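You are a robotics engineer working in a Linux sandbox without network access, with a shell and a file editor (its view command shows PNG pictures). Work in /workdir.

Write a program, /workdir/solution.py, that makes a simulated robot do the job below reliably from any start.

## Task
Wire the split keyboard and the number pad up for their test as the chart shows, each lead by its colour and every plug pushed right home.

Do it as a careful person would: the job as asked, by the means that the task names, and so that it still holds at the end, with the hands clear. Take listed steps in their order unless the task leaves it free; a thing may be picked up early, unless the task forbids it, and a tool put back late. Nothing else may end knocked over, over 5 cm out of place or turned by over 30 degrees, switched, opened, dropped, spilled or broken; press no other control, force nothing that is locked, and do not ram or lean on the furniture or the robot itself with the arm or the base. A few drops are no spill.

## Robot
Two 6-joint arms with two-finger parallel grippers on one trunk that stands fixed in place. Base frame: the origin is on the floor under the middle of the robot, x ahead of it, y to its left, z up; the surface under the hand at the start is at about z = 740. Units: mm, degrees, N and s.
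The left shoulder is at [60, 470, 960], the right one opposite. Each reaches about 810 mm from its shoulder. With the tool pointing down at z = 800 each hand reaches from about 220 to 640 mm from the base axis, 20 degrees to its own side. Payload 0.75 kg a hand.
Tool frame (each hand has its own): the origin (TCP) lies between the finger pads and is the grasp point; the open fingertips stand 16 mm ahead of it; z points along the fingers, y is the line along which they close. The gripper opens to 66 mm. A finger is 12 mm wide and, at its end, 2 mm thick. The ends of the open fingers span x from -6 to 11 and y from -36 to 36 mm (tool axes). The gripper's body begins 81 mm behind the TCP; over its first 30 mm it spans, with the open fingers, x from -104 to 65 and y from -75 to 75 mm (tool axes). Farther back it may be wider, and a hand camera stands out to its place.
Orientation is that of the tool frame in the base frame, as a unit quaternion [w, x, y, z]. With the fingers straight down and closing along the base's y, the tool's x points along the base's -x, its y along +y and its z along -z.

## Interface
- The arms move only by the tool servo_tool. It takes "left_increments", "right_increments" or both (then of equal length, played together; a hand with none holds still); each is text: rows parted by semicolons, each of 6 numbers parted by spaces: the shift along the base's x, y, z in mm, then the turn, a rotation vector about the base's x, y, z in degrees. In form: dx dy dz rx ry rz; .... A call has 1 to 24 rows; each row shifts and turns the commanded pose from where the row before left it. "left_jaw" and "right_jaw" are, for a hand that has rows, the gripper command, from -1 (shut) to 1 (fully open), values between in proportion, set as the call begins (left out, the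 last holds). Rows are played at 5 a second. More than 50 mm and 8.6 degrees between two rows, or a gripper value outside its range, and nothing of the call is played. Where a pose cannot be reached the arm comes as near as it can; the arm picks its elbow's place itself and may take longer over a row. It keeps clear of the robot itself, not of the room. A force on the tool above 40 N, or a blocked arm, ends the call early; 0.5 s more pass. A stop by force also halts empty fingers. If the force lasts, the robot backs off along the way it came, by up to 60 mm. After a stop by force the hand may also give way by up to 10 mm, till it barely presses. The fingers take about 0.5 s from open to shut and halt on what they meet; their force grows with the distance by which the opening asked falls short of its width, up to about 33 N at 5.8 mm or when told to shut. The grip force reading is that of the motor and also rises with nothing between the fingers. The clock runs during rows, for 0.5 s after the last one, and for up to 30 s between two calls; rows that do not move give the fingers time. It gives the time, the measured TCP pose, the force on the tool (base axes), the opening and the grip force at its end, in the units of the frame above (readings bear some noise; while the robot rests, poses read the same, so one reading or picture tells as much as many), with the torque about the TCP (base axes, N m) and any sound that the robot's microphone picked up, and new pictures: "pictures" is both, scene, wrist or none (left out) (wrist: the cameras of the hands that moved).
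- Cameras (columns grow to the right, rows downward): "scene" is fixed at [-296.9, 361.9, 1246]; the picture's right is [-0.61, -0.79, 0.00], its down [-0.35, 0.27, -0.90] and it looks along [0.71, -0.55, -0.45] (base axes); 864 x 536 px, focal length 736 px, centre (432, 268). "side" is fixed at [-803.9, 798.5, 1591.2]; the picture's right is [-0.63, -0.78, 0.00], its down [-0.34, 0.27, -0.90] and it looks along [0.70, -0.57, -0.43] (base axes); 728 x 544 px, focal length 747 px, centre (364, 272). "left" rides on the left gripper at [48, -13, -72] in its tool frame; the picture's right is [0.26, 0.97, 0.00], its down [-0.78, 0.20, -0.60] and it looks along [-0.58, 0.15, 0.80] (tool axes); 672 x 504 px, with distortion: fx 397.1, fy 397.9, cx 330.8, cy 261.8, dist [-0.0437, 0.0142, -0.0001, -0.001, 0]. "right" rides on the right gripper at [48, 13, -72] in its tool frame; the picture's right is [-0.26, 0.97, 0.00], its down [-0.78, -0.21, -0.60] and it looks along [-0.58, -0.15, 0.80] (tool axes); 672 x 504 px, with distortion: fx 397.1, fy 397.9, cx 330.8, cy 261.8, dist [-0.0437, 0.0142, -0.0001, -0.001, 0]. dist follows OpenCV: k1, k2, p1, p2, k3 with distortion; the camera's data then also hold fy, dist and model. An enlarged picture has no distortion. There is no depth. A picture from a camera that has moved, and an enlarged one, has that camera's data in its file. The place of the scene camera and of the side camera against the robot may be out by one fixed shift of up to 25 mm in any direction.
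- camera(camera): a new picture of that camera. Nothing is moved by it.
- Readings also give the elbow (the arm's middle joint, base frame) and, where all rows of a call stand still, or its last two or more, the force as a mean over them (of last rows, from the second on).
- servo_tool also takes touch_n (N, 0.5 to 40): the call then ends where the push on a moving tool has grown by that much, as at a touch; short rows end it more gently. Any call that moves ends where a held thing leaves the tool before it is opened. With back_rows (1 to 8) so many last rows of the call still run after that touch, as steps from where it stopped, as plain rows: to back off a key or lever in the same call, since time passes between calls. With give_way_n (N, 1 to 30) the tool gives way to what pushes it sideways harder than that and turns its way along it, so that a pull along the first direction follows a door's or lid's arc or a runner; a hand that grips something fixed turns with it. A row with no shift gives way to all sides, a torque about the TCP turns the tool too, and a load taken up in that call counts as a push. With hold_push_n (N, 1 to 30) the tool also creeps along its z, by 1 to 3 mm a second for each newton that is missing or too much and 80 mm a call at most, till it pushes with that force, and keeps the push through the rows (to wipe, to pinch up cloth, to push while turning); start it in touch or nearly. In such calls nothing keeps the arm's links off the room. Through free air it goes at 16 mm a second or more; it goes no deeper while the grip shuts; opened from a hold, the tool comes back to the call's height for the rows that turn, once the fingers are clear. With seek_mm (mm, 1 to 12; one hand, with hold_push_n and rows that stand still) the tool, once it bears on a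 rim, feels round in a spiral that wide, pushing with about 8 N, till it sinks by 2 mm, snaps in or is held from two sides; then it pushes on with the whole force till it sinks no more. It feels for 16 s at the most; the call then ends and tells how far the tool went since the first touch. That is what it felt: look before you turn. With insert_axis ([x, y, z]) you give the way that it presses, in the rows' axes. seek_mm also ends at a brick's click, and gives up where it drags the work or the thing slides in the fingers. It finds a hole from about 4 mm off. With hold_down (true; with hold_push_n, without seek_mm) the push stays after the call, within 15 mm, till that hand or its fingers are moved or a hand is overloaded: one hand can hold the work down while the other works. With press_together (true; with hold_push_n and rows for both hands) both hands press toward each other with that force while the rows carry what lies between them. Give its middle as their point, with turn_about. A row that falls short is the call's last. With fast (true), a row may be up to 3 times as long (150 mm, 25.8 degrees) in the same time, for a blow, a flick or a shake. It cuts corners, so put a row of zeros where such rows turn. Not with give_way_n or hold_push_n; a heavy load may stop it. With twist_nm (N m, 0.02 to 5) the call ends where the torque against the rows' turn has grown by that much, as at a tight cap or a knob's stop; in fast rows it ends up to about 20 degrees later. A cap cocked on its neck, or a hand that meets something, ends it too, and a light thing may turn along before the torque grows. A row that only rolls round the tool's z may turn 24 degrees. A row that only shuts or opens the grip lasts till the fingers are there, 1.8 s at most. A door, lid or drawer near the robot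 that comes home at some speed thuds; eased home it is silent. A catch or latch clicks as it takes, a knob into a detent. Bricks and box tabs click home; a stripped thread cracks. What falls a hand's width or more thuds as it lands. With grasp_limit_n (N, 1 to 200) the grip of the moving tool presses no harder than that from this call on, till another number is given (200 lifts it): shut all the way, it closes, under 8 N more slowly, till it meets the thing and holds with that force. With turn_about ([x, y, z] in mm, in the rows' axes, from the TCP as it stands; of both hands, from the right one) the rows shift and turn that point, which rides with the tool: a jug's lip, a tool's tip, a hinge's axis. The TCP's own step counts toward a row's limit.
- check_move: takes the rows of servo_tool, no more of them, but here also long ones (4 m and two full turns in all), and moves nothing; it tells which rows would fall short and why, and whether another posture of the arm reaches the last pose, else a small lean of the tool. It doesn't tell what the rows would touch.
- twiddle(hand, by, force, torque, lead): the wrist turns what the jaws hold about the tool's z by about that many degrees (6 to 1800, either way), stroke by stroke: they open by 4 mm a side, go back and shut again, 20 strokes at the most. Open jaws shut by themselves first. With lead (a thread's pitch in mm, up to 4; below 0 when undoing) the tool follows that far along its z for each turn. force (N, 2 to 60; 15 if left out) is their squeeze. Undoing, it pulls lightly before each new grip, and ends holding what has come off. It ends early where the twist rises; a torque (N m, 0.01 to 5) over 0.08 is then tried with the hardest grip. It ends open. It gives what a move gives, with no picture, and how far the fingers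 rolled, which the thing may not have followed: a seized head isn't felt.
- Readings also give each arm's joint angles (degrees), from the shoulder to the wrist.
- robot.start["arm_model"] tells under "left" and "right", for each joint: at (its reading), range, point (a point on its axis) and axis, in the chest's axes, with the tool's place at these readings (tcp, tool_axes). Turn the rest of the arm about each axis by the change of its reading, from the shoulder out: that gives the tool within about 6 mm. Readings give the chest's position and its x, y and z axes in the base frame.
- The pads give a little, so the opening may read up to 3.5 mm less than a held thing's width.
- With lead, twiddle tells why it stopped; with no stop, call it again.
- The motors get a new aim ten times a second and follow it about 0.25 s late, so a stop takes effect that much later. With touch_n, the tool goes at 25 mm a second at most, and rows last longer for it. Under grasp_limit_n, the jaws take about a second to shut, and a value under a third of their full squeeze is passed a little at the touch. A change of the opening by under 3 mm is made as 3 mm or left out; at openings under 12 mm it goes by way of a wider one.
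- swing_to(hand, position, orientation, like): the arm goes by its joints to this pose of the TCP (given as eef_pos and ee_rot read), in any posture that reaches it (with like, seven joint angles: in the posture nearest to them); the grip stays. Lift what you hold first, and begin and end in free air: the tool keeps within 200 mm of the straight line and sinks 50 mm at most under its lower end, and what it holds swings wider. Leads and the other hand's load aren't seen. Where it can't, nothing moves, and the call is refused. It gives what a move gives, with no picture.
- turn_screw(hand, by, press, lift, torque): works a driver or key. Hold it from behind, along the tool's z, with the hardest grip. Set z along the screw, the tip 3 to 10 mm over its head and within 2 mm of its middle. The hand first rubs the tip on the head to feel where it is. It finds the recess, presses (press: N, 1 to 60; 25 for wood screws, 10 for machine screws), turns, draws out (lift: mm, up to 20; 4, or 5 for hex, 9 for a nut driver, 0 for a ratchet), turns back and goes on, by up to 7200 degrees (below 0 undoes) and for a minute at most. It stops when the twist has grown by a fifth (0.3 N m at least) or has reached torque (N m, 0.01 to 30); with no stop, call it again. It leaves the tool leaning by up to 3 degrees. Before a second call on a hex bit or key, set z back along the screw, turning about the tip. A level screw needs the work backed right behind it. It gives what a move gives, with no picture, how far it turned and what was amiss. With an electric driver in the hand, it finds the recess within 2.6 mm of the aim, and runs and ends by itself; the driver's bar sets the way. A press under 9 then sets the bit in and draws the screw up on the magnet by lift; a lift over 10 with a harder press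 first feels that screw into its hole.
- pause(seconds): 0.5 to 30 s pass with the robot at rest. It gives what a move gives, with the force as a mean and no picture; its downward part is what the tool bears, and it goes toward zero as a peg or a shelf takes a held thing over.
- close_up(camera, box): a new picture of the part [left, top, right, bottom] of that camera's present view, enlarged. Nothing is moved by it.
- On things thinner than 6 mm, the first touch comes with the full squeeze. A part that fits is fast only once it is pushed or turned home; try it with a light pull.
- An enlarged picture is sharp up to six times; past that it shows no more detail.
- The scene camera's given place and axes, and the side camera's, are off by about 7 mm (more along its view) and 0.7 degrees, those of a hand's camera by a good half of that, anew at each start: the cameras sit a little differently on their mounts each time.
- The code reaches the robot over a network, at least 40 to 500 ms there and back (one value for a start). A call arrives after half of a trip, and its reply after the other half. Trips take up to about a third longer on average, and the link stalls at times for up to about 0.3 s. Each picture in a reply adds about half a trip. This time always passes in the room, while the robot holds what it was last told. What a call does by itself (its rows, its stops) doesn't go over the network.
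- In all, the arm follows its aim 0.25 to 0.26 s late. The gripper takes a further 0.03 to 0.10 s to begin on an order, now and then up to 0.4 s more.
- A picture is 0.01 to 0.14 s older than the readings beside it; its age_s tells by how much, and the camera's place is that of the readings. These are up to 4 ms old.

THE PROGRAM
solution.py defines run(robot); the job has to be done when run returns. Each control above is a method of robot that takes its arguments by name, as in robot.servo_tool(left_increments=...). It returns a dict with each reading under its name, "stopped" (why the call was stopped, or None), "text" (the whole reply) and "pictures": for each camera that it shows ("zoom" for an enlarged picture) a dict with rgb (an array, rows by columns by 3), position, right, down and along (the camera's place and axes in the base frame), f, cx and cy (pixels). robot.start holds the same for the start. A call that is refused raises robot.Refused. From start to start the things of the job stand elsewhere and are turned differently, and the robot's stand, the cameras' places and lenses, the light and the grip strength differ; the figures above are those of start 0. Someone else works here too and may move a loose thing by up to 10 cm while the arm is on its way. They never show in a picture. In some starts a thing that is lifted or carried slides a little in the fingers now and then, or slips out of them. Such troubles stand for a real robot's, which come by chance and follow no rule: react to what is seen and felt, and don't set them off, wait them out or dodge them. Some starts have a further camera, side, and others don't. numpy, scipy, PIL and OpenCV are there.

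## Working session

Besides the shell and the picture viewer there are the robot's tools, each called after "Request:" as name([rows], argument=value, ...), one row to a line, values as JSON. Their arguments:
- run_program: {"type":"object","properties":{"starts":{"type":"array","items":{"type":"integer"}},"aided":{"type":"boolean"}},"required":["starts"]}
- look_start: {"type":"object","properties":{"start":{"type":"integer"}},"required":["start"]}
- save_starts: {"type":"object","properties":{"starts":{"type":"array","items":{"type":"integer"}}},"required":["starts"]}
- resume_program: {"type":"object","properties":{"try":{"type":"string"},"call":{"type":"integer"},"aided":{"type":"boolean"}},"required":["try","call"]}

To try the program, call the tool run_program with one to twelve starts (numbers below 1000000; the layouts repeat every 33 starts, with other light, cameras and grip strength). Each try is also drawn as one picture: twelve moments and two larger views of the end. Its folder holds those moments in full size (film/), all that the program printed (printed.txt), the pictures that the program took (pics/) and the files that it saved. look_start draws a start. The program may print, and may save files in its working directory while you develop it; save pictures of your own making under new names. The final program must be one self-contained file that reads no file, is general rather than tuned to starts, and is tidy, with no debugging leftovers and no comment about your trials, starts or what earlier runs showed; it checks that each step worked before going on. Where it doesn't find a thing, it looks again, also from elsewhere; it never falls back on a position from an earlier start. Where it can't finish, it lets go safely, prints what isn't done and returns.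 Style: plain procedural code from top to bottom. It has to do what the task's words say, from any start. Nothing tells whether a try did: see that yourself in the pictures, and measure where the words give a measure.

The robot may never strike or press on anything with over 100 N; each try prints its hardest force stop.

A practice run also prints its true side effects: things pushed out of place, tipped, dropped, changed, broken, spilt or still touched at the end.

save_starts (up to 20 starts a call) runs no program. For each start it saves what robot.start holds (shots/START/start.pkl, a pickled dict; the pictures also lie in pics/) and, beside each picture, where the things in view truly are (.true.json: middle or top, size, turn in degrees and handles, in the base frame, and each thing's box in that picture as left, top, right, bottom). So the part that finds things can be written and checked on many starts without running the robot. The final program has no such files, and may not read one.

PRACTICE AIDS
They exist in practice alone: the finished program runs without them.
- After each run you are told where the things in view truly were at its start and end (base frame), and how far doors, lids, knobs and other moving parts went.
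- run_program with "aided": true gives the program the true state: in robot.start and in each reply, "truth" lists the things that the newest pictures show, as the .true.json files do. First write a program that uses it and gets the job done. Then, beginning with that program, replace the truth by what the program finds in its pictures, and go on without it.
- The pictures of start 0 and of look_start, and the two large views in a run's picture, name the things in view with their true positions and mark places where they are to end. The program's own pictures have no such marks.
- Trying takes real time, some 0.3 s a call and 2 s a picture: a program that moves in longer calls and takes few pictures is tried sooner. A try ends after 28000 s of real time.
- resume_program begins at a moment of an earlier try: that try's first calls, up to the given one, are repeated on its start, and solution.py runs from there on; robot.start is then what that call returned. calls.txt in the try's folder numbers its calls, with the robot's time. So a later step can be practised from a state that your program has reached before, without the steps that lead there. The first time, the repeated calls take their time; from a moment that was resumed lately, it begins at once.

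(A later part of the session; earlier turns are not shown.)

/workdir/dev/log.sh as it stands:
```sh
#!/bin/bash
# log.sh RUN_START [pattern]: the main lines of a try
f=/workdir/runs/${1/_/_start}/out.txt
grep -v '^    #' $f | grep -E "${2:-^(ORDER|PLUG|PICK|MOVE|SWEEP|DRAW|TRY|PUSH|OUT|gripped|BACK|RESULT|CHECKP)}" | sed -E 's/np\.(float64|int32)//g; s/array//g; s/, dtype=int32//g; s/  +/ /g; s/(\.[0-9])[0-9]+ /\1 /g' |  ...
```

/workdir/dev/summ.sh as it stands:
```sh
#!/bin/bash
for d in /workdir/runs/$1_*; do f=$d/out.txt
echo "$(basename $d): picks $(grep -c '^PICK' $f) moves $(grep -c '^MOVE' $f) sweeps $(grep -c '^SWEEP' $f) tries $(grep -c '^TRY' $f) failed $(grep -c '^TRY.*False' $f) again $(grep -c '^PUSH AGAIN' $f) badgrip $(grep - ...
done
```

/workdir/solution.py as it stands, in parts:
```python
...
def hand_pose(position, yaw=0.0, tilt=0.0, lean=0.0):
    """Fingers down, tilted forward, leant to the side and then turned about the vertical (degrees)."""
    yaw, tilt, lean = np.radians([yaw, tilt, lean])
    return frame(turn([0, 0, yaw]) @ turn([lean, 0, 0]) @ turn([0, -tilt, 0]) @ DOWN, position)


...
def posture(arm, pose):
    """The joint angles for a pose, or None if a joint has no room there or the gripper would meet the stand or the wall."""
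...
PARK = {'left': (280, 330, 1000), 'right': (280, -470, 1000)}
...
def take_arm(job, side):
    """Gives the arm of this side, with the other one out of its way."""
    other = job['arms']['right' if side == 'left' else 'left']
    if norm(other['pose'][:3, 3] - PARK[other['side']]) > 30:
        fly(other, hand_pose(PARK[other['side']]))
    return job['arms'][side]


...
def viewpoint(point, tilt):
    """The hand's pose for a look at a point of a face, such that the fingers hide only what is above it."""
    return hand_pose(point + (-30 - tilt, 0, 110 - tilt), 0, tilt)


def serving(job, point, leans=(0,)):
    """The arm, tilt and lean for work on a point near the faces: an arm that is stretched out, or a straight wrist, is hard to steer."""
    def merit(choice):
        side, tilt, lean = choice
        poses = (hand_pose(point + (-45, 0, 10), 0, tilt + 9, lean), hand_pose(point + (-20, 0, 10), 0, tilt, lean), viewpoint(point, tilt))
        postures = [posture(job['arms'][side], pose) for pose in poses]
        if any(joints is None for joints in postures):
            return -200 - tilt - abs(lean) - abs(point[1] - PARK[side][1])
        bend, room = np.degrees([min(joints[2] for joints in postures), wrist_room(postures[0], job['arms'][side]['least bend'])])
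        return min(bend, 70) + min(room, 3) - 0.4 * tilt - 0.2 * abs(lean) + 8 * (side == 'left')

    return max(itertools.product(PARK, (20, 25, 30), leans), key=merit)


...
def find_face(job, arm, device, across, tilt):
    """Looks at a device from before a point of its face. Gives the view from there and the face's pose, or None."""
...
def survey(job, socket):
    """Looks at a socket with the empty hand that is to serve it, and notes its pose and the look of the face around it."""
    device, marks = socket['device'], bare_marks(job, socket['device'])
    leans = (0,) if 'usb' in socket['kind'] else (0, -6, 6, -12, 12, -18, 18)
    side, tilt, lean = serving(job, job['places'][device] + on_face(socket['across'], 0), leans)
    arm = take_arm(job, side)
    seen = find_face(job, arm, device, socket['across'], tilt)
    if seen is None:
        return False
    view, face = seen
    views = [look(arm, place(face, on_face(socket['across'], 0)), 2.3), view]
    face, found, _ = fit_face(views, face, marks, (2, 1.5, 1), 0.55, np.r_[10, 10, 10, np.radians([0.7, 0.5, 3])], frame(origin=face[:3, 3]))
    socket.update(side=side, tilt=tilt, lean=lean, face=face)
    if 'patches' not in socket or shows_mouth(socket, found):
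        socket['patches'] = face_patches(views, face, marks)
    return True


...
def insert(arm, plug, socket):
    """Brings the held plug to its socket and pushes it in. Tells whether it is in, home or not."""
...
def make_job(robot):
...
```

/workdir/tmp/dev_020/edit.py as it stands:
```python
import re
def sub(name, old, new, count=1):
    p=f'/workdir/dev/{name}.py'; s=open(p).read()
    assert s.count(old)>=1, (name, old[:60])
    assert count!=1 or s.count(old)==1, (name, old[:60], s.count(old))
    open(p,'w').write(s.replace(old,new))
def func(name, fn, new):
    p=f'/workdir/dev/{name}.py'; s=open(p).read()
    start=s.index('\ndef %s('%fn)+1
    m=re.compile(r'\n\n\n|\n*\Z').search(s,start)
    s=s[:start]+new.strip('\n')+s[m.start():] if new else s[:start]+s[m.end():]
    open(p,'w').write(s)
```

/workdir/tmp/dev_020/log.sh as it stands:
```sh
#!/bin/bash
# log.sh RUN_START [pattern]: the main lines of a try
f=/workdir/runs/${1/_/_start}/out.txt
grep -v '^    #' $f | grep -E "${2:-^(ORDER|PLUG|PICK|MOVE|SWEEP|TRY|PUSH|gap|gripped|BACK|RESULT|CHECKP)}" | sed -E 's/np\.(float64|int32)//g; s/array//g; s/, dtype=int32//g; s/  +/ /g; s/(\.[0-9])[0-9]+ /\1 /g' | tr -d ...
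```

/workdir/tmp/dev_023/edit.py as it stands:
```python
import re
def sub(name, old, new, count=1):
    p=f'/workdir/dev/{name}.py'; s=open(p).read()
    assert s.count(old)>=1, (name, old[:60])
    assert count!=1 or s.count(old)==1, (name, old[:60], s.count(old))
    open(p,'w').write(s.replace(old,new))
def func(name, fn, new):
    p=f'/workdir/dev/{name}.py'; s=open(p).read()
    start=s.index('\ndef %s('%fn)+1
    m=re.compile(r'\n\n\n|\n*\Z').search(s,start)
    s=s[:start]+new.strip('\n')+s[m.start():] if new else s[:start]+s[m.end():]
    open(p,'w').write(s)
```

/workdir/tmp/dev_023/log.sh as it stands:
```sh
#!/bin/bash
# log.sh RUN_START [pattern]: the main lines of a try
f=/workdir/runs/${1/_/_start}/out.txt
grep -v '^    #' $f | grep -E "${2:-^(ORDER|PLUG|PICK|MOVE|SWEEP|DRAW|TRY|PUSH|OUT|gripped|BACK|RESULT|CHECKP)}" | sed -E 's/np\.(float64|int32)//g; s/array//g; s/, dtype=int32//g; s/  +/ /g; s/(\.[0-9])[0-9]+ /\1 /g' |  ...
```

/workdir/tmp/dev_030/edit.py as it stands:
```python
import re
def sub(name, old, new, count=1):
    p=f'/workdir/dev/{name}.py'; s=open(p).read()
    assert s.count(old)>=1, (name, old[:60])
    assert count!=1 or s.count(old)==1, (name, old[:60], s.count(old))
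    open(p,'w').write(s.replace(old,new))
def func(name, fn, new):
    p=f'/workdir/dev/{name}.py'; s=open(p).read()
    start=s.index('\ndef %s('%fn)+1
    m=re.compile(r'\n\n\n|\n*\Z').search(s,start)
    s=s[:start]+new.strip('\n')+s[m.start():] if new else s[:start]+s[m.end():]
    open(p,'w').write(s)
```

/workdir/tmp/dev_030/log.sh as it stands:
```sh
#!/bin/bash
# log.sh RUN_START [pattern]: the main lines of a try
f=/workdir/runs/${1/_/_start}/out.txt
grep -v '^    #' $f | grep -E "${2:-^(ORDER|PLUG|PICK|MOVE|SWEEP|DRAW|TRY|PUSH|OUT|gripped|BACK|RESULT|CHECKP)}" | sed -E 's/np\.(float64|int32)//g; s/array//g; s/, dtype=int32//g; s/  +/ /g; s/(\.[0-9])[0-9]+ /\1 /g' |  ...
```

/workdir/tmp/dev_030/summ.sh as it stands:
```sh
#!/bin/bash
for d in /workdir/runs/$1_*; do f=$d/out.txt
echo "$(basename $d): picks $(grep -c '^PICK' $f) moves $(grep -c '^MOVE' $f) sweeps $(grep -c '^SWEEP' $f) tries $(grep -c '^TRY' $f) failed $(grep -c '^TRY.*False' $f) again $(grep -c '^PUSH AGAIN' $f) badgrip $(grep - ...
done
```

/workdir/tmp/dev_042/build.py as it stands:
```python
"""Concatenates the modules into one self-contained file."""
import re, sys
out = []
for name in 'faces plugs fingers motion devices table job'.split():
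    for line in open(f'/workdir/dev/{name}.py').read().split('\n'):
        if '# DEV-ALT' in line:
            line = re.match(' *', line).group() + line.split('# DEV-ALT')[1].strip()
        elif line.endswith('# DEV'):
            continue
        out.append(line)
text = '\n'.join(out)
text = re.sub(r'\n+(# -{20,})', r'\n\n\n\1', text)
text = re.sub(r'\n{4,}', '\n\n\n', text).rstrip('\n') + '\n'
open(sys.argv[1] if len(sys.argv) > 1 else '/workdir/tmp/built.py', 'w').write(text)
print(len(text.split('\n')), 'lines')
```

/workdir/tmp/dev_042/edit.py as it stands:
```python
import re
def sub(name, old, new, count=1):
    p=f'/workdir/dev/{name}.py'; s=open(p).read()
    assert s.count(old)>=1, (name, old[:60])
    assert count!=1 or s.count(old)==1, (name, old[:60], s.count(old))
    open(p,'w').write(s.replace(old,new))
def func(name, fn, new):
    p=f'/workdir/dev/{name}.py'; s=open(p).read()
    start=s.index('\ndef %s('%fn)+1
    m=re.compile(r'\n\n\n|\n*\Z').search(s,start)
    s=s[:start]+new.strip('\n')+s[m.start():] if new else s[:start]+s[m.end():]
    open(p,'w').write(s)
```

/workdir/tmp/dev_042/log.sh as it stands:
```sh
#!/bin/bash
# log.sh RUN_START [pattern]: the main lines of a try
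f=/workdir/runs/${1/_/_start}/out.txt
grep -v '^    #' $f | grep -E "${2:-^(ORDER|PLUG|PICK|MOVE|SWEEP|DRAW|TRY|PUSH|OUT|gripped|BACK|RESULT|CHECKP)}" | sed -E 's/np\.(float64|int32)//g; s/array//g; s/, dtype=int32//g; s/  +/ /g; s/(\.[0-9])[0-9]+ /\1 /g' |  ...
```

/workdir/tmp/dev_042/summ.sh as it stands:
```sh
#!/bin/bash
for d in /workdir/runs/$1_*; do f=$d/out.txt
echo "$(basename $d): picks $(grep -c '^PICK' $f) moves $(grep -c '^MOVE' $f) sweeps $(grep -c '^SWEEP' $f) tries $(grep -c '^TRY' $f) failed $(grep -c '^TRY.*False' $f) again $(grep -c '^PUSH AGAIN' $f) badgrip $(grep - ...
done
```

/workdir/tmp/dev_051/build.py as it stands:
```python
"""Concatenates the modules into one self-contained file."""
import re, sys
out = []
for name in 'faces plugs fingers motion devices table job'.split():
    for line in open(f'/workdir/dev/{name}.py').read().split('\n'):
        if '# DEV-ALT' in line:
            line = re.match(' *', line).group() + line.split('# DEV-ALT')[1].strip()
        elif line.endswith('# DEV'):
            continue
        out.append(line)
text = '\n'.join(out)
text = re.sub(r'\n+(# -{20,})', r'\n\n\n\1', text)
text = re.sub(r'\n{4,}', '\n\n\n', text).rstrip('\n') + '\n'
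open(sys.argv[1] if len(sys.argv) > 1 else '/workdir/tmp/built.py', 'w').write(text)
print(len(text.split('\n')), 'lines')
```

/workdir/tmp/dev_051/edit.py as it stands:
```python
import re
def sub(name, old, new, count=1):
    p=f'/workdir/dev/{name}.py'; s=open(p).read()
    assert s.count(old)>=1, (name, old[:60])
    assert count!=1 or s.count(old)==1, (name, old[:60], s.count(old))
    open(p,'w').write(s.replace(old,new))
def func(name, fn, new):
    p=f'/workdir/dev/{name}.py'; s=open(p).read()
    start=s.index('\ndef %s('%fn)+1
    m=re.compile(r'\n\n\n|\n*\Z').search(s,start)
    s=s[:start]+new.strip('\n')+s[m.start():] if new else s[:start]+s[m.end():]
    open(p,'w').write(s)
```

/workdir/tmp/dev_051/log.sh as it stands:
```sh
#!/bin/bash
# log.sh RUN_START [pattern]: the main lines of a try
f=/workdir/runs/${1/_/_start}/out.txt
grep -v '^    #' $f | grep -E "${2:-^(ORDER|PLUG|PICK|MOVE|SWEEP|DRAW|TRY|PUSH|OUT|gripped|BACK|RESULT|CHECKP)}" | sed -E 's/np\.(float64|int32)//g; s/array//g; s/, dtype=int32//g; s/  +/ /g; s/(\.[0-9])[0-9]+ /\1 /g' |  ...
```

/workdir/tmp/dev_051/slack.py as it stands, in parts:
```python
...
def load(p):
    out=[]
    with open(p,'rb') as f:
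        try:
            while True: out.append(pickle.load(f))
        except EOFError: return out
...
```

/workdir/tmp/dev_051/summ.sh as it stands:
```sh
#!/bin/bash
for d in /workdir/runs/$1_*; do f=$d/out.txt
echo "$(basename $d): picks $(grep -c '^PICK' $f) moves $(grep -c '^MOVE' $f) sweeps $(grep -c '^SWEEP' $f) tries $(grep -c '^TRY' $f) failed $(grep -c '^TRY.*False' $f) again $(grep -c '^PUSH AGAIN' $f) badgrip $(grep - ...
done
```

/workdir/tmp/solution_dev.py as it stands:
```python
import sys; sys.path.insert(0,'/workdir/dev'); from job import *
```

```bash
cd /workdir; for d in runs/*; do s=${d##*start}; if [ $((s % 33)) -eq 9 ]; then echo $d; fi; done; dev/log.sh 048_273 | head -60; grep -n -i "survey\|serving\|^socket\|^face" runs/048_start273/out.txt | head -20 | cut -c1-250
```

```text
runs/017_start42
runs/019_start9
runs/020_start9
runs/030_start9
runs/036_start141
runs/040_start207
runs/041_start207
runs/048_start273
ORDER [(black, tester, None), (black, supply, None), (white, microphone, None), (white, tester, None), (yellow, tester, None), (yellow, number pad, No
CHECKPOINT 134 black tester
OUT None 0
PLUG black power [ 456.7 -240.0 749.82] 92.5 roll 10.4 tester room 113.4 T[457.0, -241.0, 746.0]/3.0/90 [477.0, -594.0, 746.0]/-177.0/90
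PICK right {17.0, 20.0, 0.0, 0.0, 11.9, 24.9, 0.0, 0.0}
gripped 10.7 True [-14.9 -0.0 17.1 -1.8 15.8 0.4 ]
TRY power tester right 20 home True [9.7 0.1 1.01]
OUT -0.5 0.15
RESULT black tester True
CHECKPOINT 182 black supply
OUT None 0
PLUG black power [ 474.9 -583.8 750.21] -80.7 roll -0.0 supply room 95.1 T[556.0, -302.0, 780.0]/-90.0/90 [474.0, -585.0, 746.0]/-171.0/90
MOVE to [ 432.2 -524.1 750.2 0. 0. -80.72] 0
PICK right {17.0, 30.0, 0.0, 0.0, 11.9, 24.9, 0.0, 0.0}
gripped 10.7 True [-8.0 -0.9 24.5 0.7 30.6 -0.31]
PLUG black power [ 431.0 -507.4 750.92] -70.4 roll -3.2 supply room 139.0 T[556.0, -302.0, 780.0]/-90.0/90 [430.0, -508.0, 746.0]/-161.0/90
PICK right {17.0, 20.0, 0.0, 0.0, 11.9, 24.9, 0.0, 0.0}
gripped 10.7 True [-12.7 0.0 17.3 2.0 16.3 -0.22]
TRY power supply right 20 home True [9.3 0.6 0.79]
OUT -0.3 0.15
RESULT black supply True
CHECKPOINT 242 white microphone
OUT None 0
PLUG white large jack [ 372.6 -420.2 749.75] -109.0 roll -2.0 microphone room 197.5 T[475.0, -114.0, 747.0]/-19.0/90 [368.0, -430.0, 747.0]/161.0/90
PICK right {17.0, 20.0, 0.0, 0.0, 14.8, 27.8, 0.0, 0.0}
gripped 13.7 True [-13.4 0.4 15.6 0.1 21.7 0.65]
TRY large jack microphone right 20 home True [30.2 0.0 1.05]
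OUT -0.3 0.15
RESULT white microphone True
CHECKPOINT 284 white tester
OUT None 0
PLUG white large jack [ 458.2 -149.1 748.77] 82.3 roll -5.3 tester room 111.8 T[459.0, -140.0, 748.0]/-8.0/90 [566.0, -397.0, 780.0]/-90.0/90
PICK right {17.0, 20.0, 0.0, 0.0, 14.8, 27.8, 0.0, 0.0}
gripped 13.5 True [-13.4 -3.3 15.5 -1.3 21.0 -0.1 ]
TRY large jack tester right 20 home True [30.2 -0.0 1.56]
OUT -0.6 0.15
RESULT white tester True
CHECKPOINT 326 yellow tester
OUT None 0
PLUG yellow wide usb [408.1 -58.2 745.09] -83.3 roll 0.3 tester room 161.9 T[408.0, -58.0, 745.0]/-174.0/90
MOVE to [428.1 -95.1 745.0 0. 0. -20. ] 0
PICK right {17.0, 5.0, 0.0, 0.0, 16.0, 29.0, 0.0, 0.0}
gripped 15.0 True [-13.1 0.9 14.0 -0.8 6.8 0.15]
PLUG yellow wide usb [411.3 -89.1 745.55] -33.7 roll 0.7 tester room 158.7 T[411.0, -90.0, 745.0]/-124.0/88
PICK right {17.0, 20.0, 0.0, 0.0, 16.0, 29.0, 0.0, 0.0}
gripped 15.0 True [-11.9 1.6 19.8 -0.4 21.2 0.05]
TRY wide usb tester right 20 home True [ 9.1 -0.3 0.36]
OUT -0.1 0.15
RESULT yellow tester True
CHECKPOINT 383 yellow number pad
OUT None 0
PLUG yellow narrow usb [388.4 100.3 746.43] 107.3 roll 1.3 number pad room 181.6 T[384.0, 92.0, 744.0]/17.0/90
MOVE to [424.9 19.5 746.4 0. 0. 45. ] 0
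PICK left {17.0, 5.0, 0.0, 0.0, 15.0, 28.0, 0.0, 0.0}
gripped 13.9 True [-16.8 -0.3 14.8 1.7 4.6 0.02]
PLUG yellow narrow usb [408.3 2.3 744.5 ] 46.5 roll -2.2 number pad room 161.7 T[408.0, 1.0, 744.0]/-43.0/90
PICK right {17.0, 30.0, 0.0, 0.0, 15.0, 28.0, 0.0, 0.0}
gripped 13.8 True [-8.7 1.3 22.2 -0.1 29.5 0.1 ]
TRY narrow usb number pad right 30 home True [ 6.7 0.0 -0.5 ]
OUT -0.6 0.15
18:survey tester [ 570.5  -230.5   780.76    0.04   -0.28    0.06] 0.93
22:survey right half [543.35 234.46 775.21  -0.74  -0.09  -0.68] 0.90
25:survey right half [544.03 236.32 775.91  -0.54   0.01  -0.36] 0.80
48:survey right half [556.03 235.91 778.25  -0.02  -0.53   0.33] 0.90
49:socket right half LINK left 20 0 [556.11 235.96 778.16   0.04  -0.19   0.39] 5 w0.3 m0.0 s0.0 s0.2 T[605.0, 224.0, 785.0]/90.0/1
52:survey left half [563.91  87.83 782.68  -0.4    0.19  -0.32] 0.94
69:survey left half [576.01  88.64 782.22  -0.58   0.11  -0.45] 0.93
70:socket left half LINK left 25 -6 [576.07  88.38 781.97  -0.09   0.08   0.3 ] 7 w0.3 w0.4 m0.0 m0.1 s0.1 s0.2 T[623.0, 75.0, 786.0]/90.0/0
73:survey left half [575.98  87.88 782.74  -0.26   0.37  -0.33] 0.93
74:socket left half USB left 30 0 [576.31  88.07 782.6   -0.44   0.14  -0.3 ] 8 w0.5 w0.2 m0.0 m0.0 s0.4 s0.3 T[623.0, 75.0, 786.0]/90.0/0
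78:survey number pad [554.76 -55.5  779.52   0.21  -0.52  -0.5 ] 0.93
95:survey number pad [571.24 -56.49 779.8    0.01  -0.47   0.15] 0.95
96:socket number pad USB right 30 0 [571.7  -56.61 780.31  -0.01  -0.1   -0.02] 5 w0.1 m0.0 s0.0 s0.1 T[623.0, -57.0, 786.0]/90.0/0
99:survey tester [ 570.16 -230.26  780.89    0.12   -0.27    0.14] 0.93
100:socket tester PAD right 20 0 [ 570.12 -230.18  780.94    0.11   -0.22    0.15] 40 w0.3 w0.4 w0.5 w0.4 w0.2 w0.2 m0.0 m0.1 m0.2 m0.3 c0.4 c0.1 c0.5 c0.1 
103:survey tester [ 570.38 -230.46  780.7     0.01   -0.32    0.05] 0.92
104:socket tester KEYS right 20 0 [ 570.17 -230.11  781.     -0.03   -0.26    0.03] 40 w0.4 w0.2 w0.2 w0.3 w0.2 w0.1 m0.0 m0.1 m0.2 m0.4 c0.1 c0.3 c0.1 
107:survey tester [ 570.18 -230.47  780.82    0.     -0.31   -0.06] 0.93
108:socket tester MIC right 20 0 [ 570.24 -230.3   780.71   -0.07   -0.21   -0.14] 40 w0.2 w0.4 w0.4 w0.2 w0.2 w0.2 m0.1 m0.1 m0.0 m0.1 c0.6 c0.2 c0.1 
111:survey tester [ 570.13 -230.33  781.02   -0.12   -0.26   -0.12] 0.92
```

```bash
cd /workdir; cat > /tmp/reach2.py <<'E'
import sys,pickle,itertools
sys.path.insert(0,'/workdir')
from solution import *
class R: pass
r=R(); r.start=pickle.load(open('/workdir/shots/9/start.pkl','rb'))
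job=make_job(r)
for fx in (560,570,580):
  for y in range(-60,61,10):
    p=np.array([fx,y,780.])
    out=[]
    for side in ('left','right'):
      for tilt in (20,25,30,35,40):
        poses=(hand_pose(p+(-45,0,10),0,tilt+9,0),hand_pose(p+(-20,0,10),0,tilt,0),viewpoint(p,tilt))
        js=[posture(job['arms'][side],q) for q in poses]
        out.append(side[0]+str(tilt)+':'+''.join('x' if j is None else '.' for j in js)+('   ' if any(j is None for j in js) else '%3.0f'%np.degrees(min(j[2] for j in js))))
    print(fx,y,' '.join(out), serving(job,p))
E
python /tmp/reach2.py
```

```text
560 -60 l20:xxx    l25:xxx    l30:xxx    l35:xxx    l40:xxx    r20:... 44 r25:... 51 r30:... 57 r35:... 61 r40:... 65 ('right', 30, 0)
560 -50 l20:xxx    l25:xxx    l30:xxx    l35:xxx    l40:xxx    r20:... 39 r25:... 47 r30:... 53 r35:... 58 r40:... 62 ('right', 30, 0)
560 -40 l20:xxx    l25:xxx    l30:xxx    l35:xxx    l40:xx.    r20:.x.    r25:... 42 r30:... 49 r35:... 54 r40:... 58 ('right', 30, 0)
560 -30 l20:xxx    l25:xxx    l30:xxx    l35:xx.    l40:xx.    r20:.x.    r25:... 36 r30:... 44 r35:... 50 r40:... 54 ('right', 30, 0)
560 -20 l20:xxx    l25:xxx    l30:xx.    l35:xx.    l40:.x.    r20:.x.    r25:.x.    r30:... 38 r35:... 45 r40:... 50 ('right', 30, 0)
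560 -10 l20:xxx    l25:xxx    l30:.x.    l35:.x.    l40:.x.    r20:.xx    r25:.x.    r30:.x.    r35:... 40 r40:... 45 ('left', 20, 0)
560 0 l20:.xx    l25:.x.    l30:.x.    l35:.x.    l40:.x.    r20:.xx    r25:.x.    r30:.x.    r35:.x.    r40:.x.    ('left', 20, 0)
560 10 l20:.xx    l25:.x.    l30:.x.    l35:... 39 l40:... 45 r20:xxx    r25:xxx    r30:.x.    r35:.x.    r40:.x.    ('left', 20, 0)
560 20 l20:.x.    l25:.x.    l30:... 38 l35:... 45 l40:... 50 r20:xxx    r25:xxx    r30:xx.    r35:.x.    r40:.x.    ('left', 30, 0)
560 30 l20:.x.    l25:... 36 l30:... 44 l35:... 50 l40:... 54 r20:xxx    r25:xxx    r30:xxx    r35:xx.    r40:xx.    ('left', 30, 0)
560 40 l20:.x.    l25:... 42 l30:... 48 l35:... 54 l40:... 58 r20:xxx    r25:xxx    r30:xxx    r35:xxx    r40:xx.    ('left', 30, 0)
560 50 l20:... 39 l25:... 47 l30:... 53 l35:... 58 l40:... 62 r20:xxx    r25:xxx    r30:xxx    r35:xxx    r40:xxx    ('left', 30, 0)
560 60 l20:... 44 l25:... 51 l30:... 56 l35:... 61 l40:... 65 r20:xxx    r25:xxx    r30:xxx    r35:xxx    r40:xxx    ('left', 30, 0)
570 -60 l20:xxx    l25:xxx    l30:xxx    l35:xxx    l40:xxx    r20:... 39 r25:... 47 r30:... 53 r35:... 58 r40:... 62 ('right', 30, 0)
570 -50 l20:xxx    l25:xxx    l30:xxx    l35:xxx    l40:xxx    r20:.x.    r25:... 42 r30:... 49 r35:... 54 r40:... 59 ('right', 30, 0)
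570 -40 l20:xxx    l25:xxx    l30:xxx    l35:xxx    l40:xxx    r20:.x.    r25:... 37 r30:... 44 r35:... 50 r40:... 55 ('right', 30, 0)
570 -30 l20:xxx    l25:xxx    l30:xxx    l35:xxx    l40:xx.    r20:.x.    r25:.x.    r30:... 39 r35:... 46 r40:... 51 ('right', 30, 0)
570 -20 l20:xxx    l25:xxx    l30:xxx    l35:xx.    l40:xx.    r20:.x.    r25:.x.    r30:.x.    r35:... 41 r40:... 46 ('left', 20, 0)
570 -10 l20:xxx    l25:xxx    l30:xx.    l35:.x.    l40:.x.    r20:.xx    r25:.x.    r30:.x.    r35:.x.    r40:... 41 ('left', 20, 0)
570 0 l20:xxx    l25:.xx    l30:.x.    l35:.x.    l40:.x.    r20:xxx    r25:.xx    r30:.x.    r35:.x.    r40:.x.    ('left', 20, 0)
570 10 l20:.xx    l25:.x.    l30:.x.    l35:.x.    l40:... 41 r20:xxx    r25:xxx    r30:xx.    r35:.x.    r40:.x.    ('left', 20, 0)
570 20 l20:.xx    l25:.x.    l30:.x.    l35:... 40 l40:... 46 r20:xxx    r25:xxx    r30:xxx    r35:xx.    r40:xx.    ('left', 20, 0)
570 30 l20:.x.    l25:.x.    l30:... 39 l35:... 46 l40:... 51 r20:xxx    r25:xxx    r30:xxx    r35:xxx    r40:xx.    ('left', 30, 0)
570 40 l20:.x.    l25:... 36 l30:... 44 l35:... 50 l40:... 55 r20:xxx    r25:xxx    r30:xxx    r35:xxx    r40:xxx    ('left', 30, 0)
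570 50 l20:.x.    l25:... 42 l30:... 49 l35:... 54 l40:... 59 r20:xxx    r25:xxx    r30:xxx    r35:xxx    r40:xxx    ('left', 30, 0)
570 60 l20:... 39 l25:... 47 l30:... 53 l35:... 58 l40:... 62 r20:xxx    r25:xxx    r30:xxx    r35:xxx    r40:xxx    ('left', 30, 0)
580 -60 l20:xxx    l25:xxx    l30:xxx    l35:xxx    l40:xxx    r20:.x.    r25:... 42 r30:... 49 r35:... 55 r40:... 59 ('right', 30, 0)
580 -50 l20:xxx    l25:xxx    l30:xxx    l35:xxx    l40:xxx    r20:.x.    r25:... 37 r30:... 45 r35:... 51 r40:... 56 ('right', 30, 0)
580 -40 l20:xxx    l25:xxx    l30:xxx    l35:xxx    l40:xxx    r20:.x.    r25:.x.    r30:... 40 r35:... 46 r40:... 52 ('right', 30, 0)
580 -30 l20:xxx    l25:xxx    l30:xxx    l35:xxx    l40:xx.    r20:.x.    r25:.x.    r30:.x.    r35:... 41 r40:... 47 ('left', 20, 0)
580 -20 l20:xxx    l25:xxx    l30:xxx    l35:xx.    l40:xx.    r20:.xx    r25:.x.    r30:.x.    r35:.x.    r40:... 42 ('left', 20, 0)
580 -10 l20:xxx    l25:xxx    l30:xxx    l35:xx.    l40:xx.    r20:xxx    r25:.x.    r30:.x.    r35:.x.    r40:.x.    ('left', 20, 0)
580 0 l20:xxx    l25:xxx    l30:.x.    l35:.x.    l40:.x.    r20:xxx    r25:xxx    r30:.x.    r35:.x.    r40:.x.    ('left', 20, 0)
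580 10 l20:xxx    l25:.x.    l30:.x.    l35:.x.    l40:.x.    r20:xxx    r25:xxx    r30:xxx    r35:xx.    r40:xx.    ('left', 20, 0)
580 20 l20:.xx    l25:.x.    l30:.x.    l35:.x.    l40:... 42 r20:xxx    r25:xxx    r30:xxx    r35:xx.    r40:xx.    ('left', 20, 0)
580 30 l20:.x.    l25:.x.    l30:.x.    l35:... 41 l40:... 47 r20:xxx    r25:xxx    r30:xxx    r35:xxx    r40:xx.    ('left', 20, 0)
580 40 l20:.x.    l25:.x.    l30:... 39 l35:... 46 l40:... 51 r20:xxx    r25:xxx    r30:xxx    r35:xxx    r40:xxx    ('left', 30, 0)
580 50 l20:.x.    l25:... 36 l30:... 45 l35:... 51 l40:... 55 r20:xxx    r25:xxx    r30:xxx    r35:xxx    r40:xxx    ('left', 30, 0)
580 60 l20:.x.    l25:... 42 l30:... 49 l35:... 55 l40:... 59 r20:xxx    r25:xxx    r30:xxx    r35:xxx    r40:xxx    ('left', 30, 0)
```

```bash
cd /workdir; dev/summ.sh 051; dev/log.sh 051_299 '^(PLUG|PICK|MOVE|SWEEP|TRY|PUSH|gripped|RESULT|CHECKP)' 130 | awk '/blue left half/{p=1} p' | head -50
```

```text
051_start298: picks 13 moves 3 sweeps 2 tries 10 failed 0 again 1 badgrip 0 putback 0 stops 0 downs 30 overviews 6 maxOUT -0.19 minheld 0.58 0
051_start299: picks 16 moves 6 sweeps 0 tries 12 failed 3 again 1 badgrip 0 putback 0 stops 3 downs 31 overviews 7 maxOUT 4.80 minheld 0.62 0
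051_start300: picks 15 moves 5 sweeps 1 tries 10 failed 0 again 0 badgrip 1 putback -1 stops 0 downs 31 overviews 6 maxOUT -0.22 minheld 0.54 0
051_start304: picks 14 moves 3 sweeps 0 tries 10 failed 0 again 0 badgrip 0 putback 1 stops 0 downs 27 overviews 8 maxOUT -0.17 minheld 0.57 0
051_start305: picks 14 moves 4 sweeps 0 tries 10 failed 0 again 0 badgrip 0 putback 0 stops 0 downs 28 overviews 5 maxOUT -0.28 minheld 0.54 0
051_start307: picks 16 moves 6 sweeps 0 tries 10 failed 0 again 1 badgrip 0 putback 0 stops 0 downs 30 overviews 8 maxOUT 0.34 minheld 0.60 0
051_start308: picks 16 moves 5 sweeps 1 tries 11 failed 2 again 1 badgrip 2 putback -1 stops 2 downs 31 overviews 6 maxOUT 2.76 minheld 0.50 0
051_start312: picks 13 moves 3 sweeps 2 tries 11 failed 1 again 0 badgrip 0 putback 0 stops 0 downs 28 overviews 6 maxOUT -0.27 minheld 0.45 0
051_start313: picks 14 moves 4 sweeps 1 tries 10 failed 0 again 0 badgrip 0 putback 0 stops 0 downs 28 overviews 8 maxOUT -0.19 minheld 0.49 0
051_start315: picks 15 moves 5 sweeps 1 tries 10 failed 0 again 0 badgrip 0 putback 0 stops 0 downs 28 overviews 10 maxOUT -0.33 minheld 0.32 0
051_start317: picks 15 moves 4 sweeps 0 tries 11 failed 1 again 0 badgrip 0 putback 0 stops 0 downs 29 overviews 5 maxOUT -0.24 minheld 0.44 0
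051_start318: picks 15 moves 5 sweeps 0 tries 10 failed 0 again 0 badgrip 0 putback 0 stops 0 downs 30 overviews 5 maxOUT -0.20 minheld 0.38 0
CHECKPOINT 547 blue left half
PLUG blue narrow usb [324.9 207.9 742.67] 87.2 roll -3.6 left half room 143.5 T[322.0, 213.0, 744.0]/0.0/90
PICK left {17.0, 30.0, 0.0, 0.0, 15.0, 28.0, 0.0, 0.0}
gripped 14.1 True [-9.6 0.2 22.3 -0.4 30.0 0.08]
TRY narrow usb left half left 30 home False [ 0.0 -0.2 0.73]
TRY narrow usb left half left 30 home False [ 0.1 -0.0 -0.39]
TRY narrow usb left half left 30 home True [6.0 1.3 0.7 ]
RESULT blue left half True
CHECKPOINT 700 red right half
PLUG red small jack [403.5 268.5 744.1 ] 98.3 roll -0.4 right half room 64.9 T[400.0, 276.0, 746.0]/11.0/90 [461.0, -25.0, 745.0]/
PICK left {17.0, 20.0, 0.0, 0.0, 10.9, 23.9, 0.0, 0.0}
gripped 9.5 True [-12.9 1.7 17.9 1.8 20.7 -0.49]
TRY small jack right half left 20 home True [14.4 3.1 -0.96]
RESULT red right half True
CHECKPOINT 743 red left half
PLUG red small jack [439.5 113.3 744.7 ] -78.5 roll -0.2 left half room 23.5 T[459.0, 182.0, 780.0]/-89.0/90 [439.0, 121.0, 746.0]
MOVE to [409.9 101. 744.7 0. 0. -45. ] 0
PICK left {17.0, 20.0, 15.0, 0.0, 10.9, 23.9, 0.0, 0.0}
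gripped 9.5 True [-12.6 -3.0 21.3 -15.4 19.8 2.73]
PLUG red small jack [411.7 117.9 744.99] -42.6 roll 1.4 left half room 51.3 T[459.0, 182.0, 780.0]/-89.0/89 [412.0, 126.0, 746.0]/
PICK left {17.0, 20.0, 0.0, 0.0, 10.9, 23.9, 0.0, 0.0}
gripped 9.5 True [-12.3 0.1 17.6 0.7 22.1 -0.17]
TRY small jack left half left 20 home False [16.4 6.3 -0.75]
PUSH AGAIN 4.8 True True
RESULT red left half True
CHECKPOINT 821 black supply
RESULT black supply True
CHECKPOINT 825 black tester
RESULT black tester True
CHECKPOINT 828 white tester
RESULT white tester True
CHECKPOINT 831 white microphone
RESULT white microphone True
CHECKPOINT 834 yellow tester
RESULT yellow tester True
CHECKPOINT 837 yellow number pad
RESULT yellow number pad True
CHECKPOINT 840 blue tester
RESULT blue tester True
CHECKPOINT 843 blue left half
RESULT blue left half True
CHECKPOINT 847 red right half
RESULT red right half True
CHECKPOINT 850 red left half
RESULT red left half True
```

```bash
cd /workdir/dev; cat > /tmp/e1.py <<'E'
from edit import *
sub('devices', "return min(bend, 70) + min(room, 3) - 0.4 * tilt - 0.2 * abs(lean) + 8 * (side == 'left')",
 "return min(bend, 70) + min(room, 3) - 0.4 * tilt - 100 * (tilt > 30) - 0.2 * abs(lean) + 8 * (side == 'left')")
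sub('devices', "itertools.product(PARK, (20, 25, 30), leans)", "itertools.product(PARK, (20, 25, 30, 35, 40), leans)")
sub('devices', "    arm = take_arm(job, side)\n    seen = find_face(job, arm, device, socket['across'], tilt)",
 "    tilt = {'left half': 40, 'number pad': 35}.get(device, tilt) if 'usb' in socket['kind'] else tilt  # FORCE # DEV\n    arm = take_arm(job, side)\n    seen = find_face(job, arm, device, socket['across'], tilt)")
E
PYTHONPATH=.:$PYTHONPATH python /tmp/e1.py; grep -n "FORCE" *.py; cd ..; cp tmp/solution_dev.py solution.py; cat tmp/only.txt; ls tmp/resume.txt
```

```text
devices.py:143:    tilt = {'left half': 40, 'number pad': 35}.get(device, tilt) if 'usb' in socket['kind'] else tilt  # FORCE # DEV
ls: cannot access 'tmp/resume.txt': No such file or directory
```

Request:
run_program(starts=[339,372], aided=true)

```text
start 339: the program ran to its end; ended at 970 s after 703 calls; force stops 1, the hardest at 40 N; side effects: none; picture: runs/053_start339/film.png
truly, at the start (base frame, mm): red test lead middle [466.0, 127.0, 743.0]; red small jack plug middle [460.0, 281.0, 745.0], turned 2.0 degrees; red small jack plug middle [474.0, -27.0, 745.0], turned -177.0 degrees; blue test lead middle [356.0, -58.0, 742.0]; blue narrow usb plug middle [352.0, 183.0, 744.0], turned 1.0 degrees; blue wide usb plug middle [359.0, -299.0, 745.0], turned -179.0 degrees; yellow test lead middle [389.0, 107.0, 743.0]; yellow narrow usb plug middle [370.0, 271.0, 744.0], turned 6.0 degrees; yellow wide usb plug middle [408.0, -58.0, 745.0], turned -174.0 degrees; white test lead middle [421.0, -272.0, 743.0]; white large jack plug middle [475.0, -114.0, 747.0], turned -19.0 degrees; white large jack plug middle [368.0, -430.0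, 747.0], turned 161.0 degrees; black test lead middle [466.0, -418.0, 743.0]; black power plug middle [457.0, -241.0, 746.0], turned 3.0 degrees; black power plug middle [477.0, -594.0, 746.0], turned -177.0 degrees; left keyboard half middle [611.0, 75.0, 786.0], turned 90.0 degrees
truly, at the end (base frame, mm): red test lead middle [501.0, 170.0, 762.0]; red small jack plug middle [559.0, 202.0, 780.0], turned -90.0 degrees; red small jack plug middle [559.0, 110.0, 780.0], turned 90.0 degrees; blue test lead middle [443.0, -83.0, 758.0]; blue narrow usb plug middle [555.0, 40.0, 780.0], turned -90.0 degrees; blue wide usb plug middle [555.0, -206.0, 780.0], turned -90.0 degrees; yellow test lead middle [468.0, -116.0, 765.0]; yellow narrow usb plug middle [555.0, -68.0, 780.0], turned -91.0 degrees; yellow wide usb plug middle [555.0, -158.0, 780.0], turned -90.0 degrees; white test lead middle [477.0, -330.0, 767.0]; white large jack plug middle [566.0, -254.0, 780.0], turned -90.0 degrees; white large jack plug middle [566.0, -397.0, 780.0], turned -90.0 degrees; black test lead middle [474.0, -403.0, 765.0]; black power plug middle [556.0, -302.0, 780.0], turned -90.0 degrees; black power plug middle [556.0, -497.0, 780.0], turned -91.0 degrees; right keyboard half middle [623.0, 237.0, 786.0], turned 90.0 degrees

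start 372: the program ran to its end; ended at 994 s after 705 calls; force stops 0; side effects: none; picture: runs/053_start372/film.png
truly, at the start (base frame, mm): red test lead middle [466.0, 127.0, 743.0]; red small jack plug middle [460.0, 281.0, 745.0], turned 2.0 degrees; red small jack plug middle [474.0, -27.0, 745.0], turned -177.0 degrees; blue test lead middle [356.0, -58.0, 742.0]; blue narrow usb plug middle [352.0, 183.0, 744.0], turned 1.0 degrees; blue wide usb plug middle [359.0, -299.0, 745.0], turned -179.0 degrees; yellow test lead middle [389.0, 107.0, 743.0]; yellow narrow usb plug middle [370.0, 271.0, 744.0], turned 6.0 degrees; yellow wide usb plug middle [408.0, -58.0, 745.0], turned -174.0 degrees; white test lead middle [421.0, -272.0, 743.0]; white large jack plug middle [475.0, -114.0, 747.0], turned -19.0 degrees; white large jack plug middle [368.0, -430.0, 747.0], turned 161.0 degrees; black test lead middle [466.0, -418.0, 743.0]; black power plug middle [457.0, -241.0, 746.0], turned 3.0 degrees; black power plug middle [477.0, -594.0, 746.0], turned -177.0 degrees; left keyboard half middle [611.0, 75.0, 786.0], turned 90.0 degrees
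truly, at the end (base frame, mm): red test lead middle [496.0, 168.0, 760.0]; red small jack plug middle [541.0, 189.0, 778.0], turned -90.0 degrees; red small jack plug middle [559.0, 111.0, 780.0], turned 90.0 degrees; blue test lead middle [443.0, -83.0, 758.0]; blue narrow usb plug middle [555.0, 41.0, 780.0], turned -90.0 degrees; blue wide usb plug middle [555.0, -206.0, 780.0], turned -90.0 degrees; yellow test lead middle [468.0, -116.0, 764.0]; yellow narrow usb plug middle [555.0, -67.0, 780.0], turned -91.0 degrees; yellow wide usb plug middle [555.0, -158.0, 780.0], turned -90.0 degrees; white test lead middle [477.0, -329.0, 767.0]; white large jack plug middle [566.0, -254.0, 780.0], turned -90.0 degrees; white large jack plug middle [566.0, -397.0, 780.0], turned -90.0 degrees; black test lead middle [474.0, -404.0, 766.0]; black power plug middle [556.0, -302.0, 780.0], turned -89.0 degrees; black power plug middle [555.0, -497.0, 781.0], turned -90.0 degrees; right keyboard half middle [605.0, 224.0, 785.0], turned 90.0 degrees
```

```bash
cd /workdir; dev/summ.sh 053; for r in 053_339 053_372; do dev/log.sh $r '^(TRY|PUSH)' 100; grep -h "passed its limit" runs/${r/_/_start}/out.txt | cut -c1-200; done; ls -l --time-style=full-iso runs/053_start339 | awk '{print $7,$9}' | sort | sed -n '1,4p;$p'; uptime
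```

```text
053_start339: picks 15 moves 5 sweeps 0 tries 10 failed 0 again 0 badgrip 0 putback -1 stops 1 downs 28 overviews 7 maxOUT -0.28 minheld 0.34 0
053_start372: picks 15 moves 4 sweeps 0 tries 10 failed 0 again 0 badgrip 0 putback 1 stops 0 downs 29 overviews 11 maxOUT -0.24 minheld 0.28 0
TRY power tester right 20 home True [9.5 0.4 0.25]
TRY power supply right 20 home True [9.8 0.5 0.71]
TRY large jack microphone right 20 home True [30.2 0.6 -0.55]
TRY large jack tester right 20 home True [29.7 0.3 1.27]
TRY wide usb tester right 20 home True [9.1 0.5 0.25]
TRY narrow usb number pad right 35 home True [ 7.5 -0.1 0.52]
TRY wide usb tester right 20 home True [ 9.5 -0.1 0.4 ]
TRY narrow usb left half left 40 home True [ 6.9 0.9 -0.17]
TRY small jack right half left 20 home True [31.8 12.7 2.79]
TRY small jack left half left 25 home True [14.2 0.4 0.17]
    #614 l 7 at [556.22 212.44 796.5 ] aim [-3.92 -7.74 -2.3 ] F [ 0. -1. -2.] w 9.80  stopped in row 7 (left hand): the force on the tool passed its limit at 40 N (the readings are from after the sto
TRY power tester right 20 home True [ 9.2 -0.0 0.49]
TRY power supply right 20 home True [9.8 0.5 0.45]
TRY large jack microphone right 20 home True [30.3 0.5 0.98]
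TRY large jack tester right 20 home True [31.0 0.0 1.23]
TRY wide usb tester right 20 home True [9.0 0.0 0.81]
TRY narrow usb number pad right 35 home True [ 6.8 -0.2 0.64]
TRY wide usb tester right 20 home True [9.3 0.3 0.67]
TRY narrow usb left half left 40 home True [ 6.8 0.7 -0.21]
TRY small jack right half left 20 home True [15.5 0.2 0.95]
TRY small jack left half left 25 home True [13.9 1.4 0.35]
 
00:00:00.000000000 calls.txt
00:00:00.000000000 film.png
17:08:51.259627507 solution.py
17:40:20.798886664 film
 17:41:52 up 18:22,  0 users,  load average: 0.28, 0.15, 0.20
```

```bash
cd /workdir; sed -i '/# FORCE # DEV/d' dev/devices.py; python dev/build.py tmp/solution_054.py; diff tmp/solution_051.py tmp/solution_054.py; rm -rf tmp/dev_054; cp -r dev tmp/dev_054; cp tmp/solution_054.py solution.py; python -c "import solution"; rm -f runs/053_*/cp_*.pkl
```

```text
1714 lines
839c839
<         return min(bend, 70) + min(room, 3) - 0.4 * tilt - 0.2 * abs(lean) + 8 * (side == 'left')
---
>         return min(bend, 70) + min(room, 3) - 0.4 * tilt - 100 * (tilt > 30) - 0.2 * abs(lean) + 8 * (side == 'left')
841c841
<     return max(itertools.product(PARK, (20, 25, 30), leans), key=merit)
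---
>     return max(itertools.product(PARK, (20, 25, 30, 35, 40), leans), key=merit)
```

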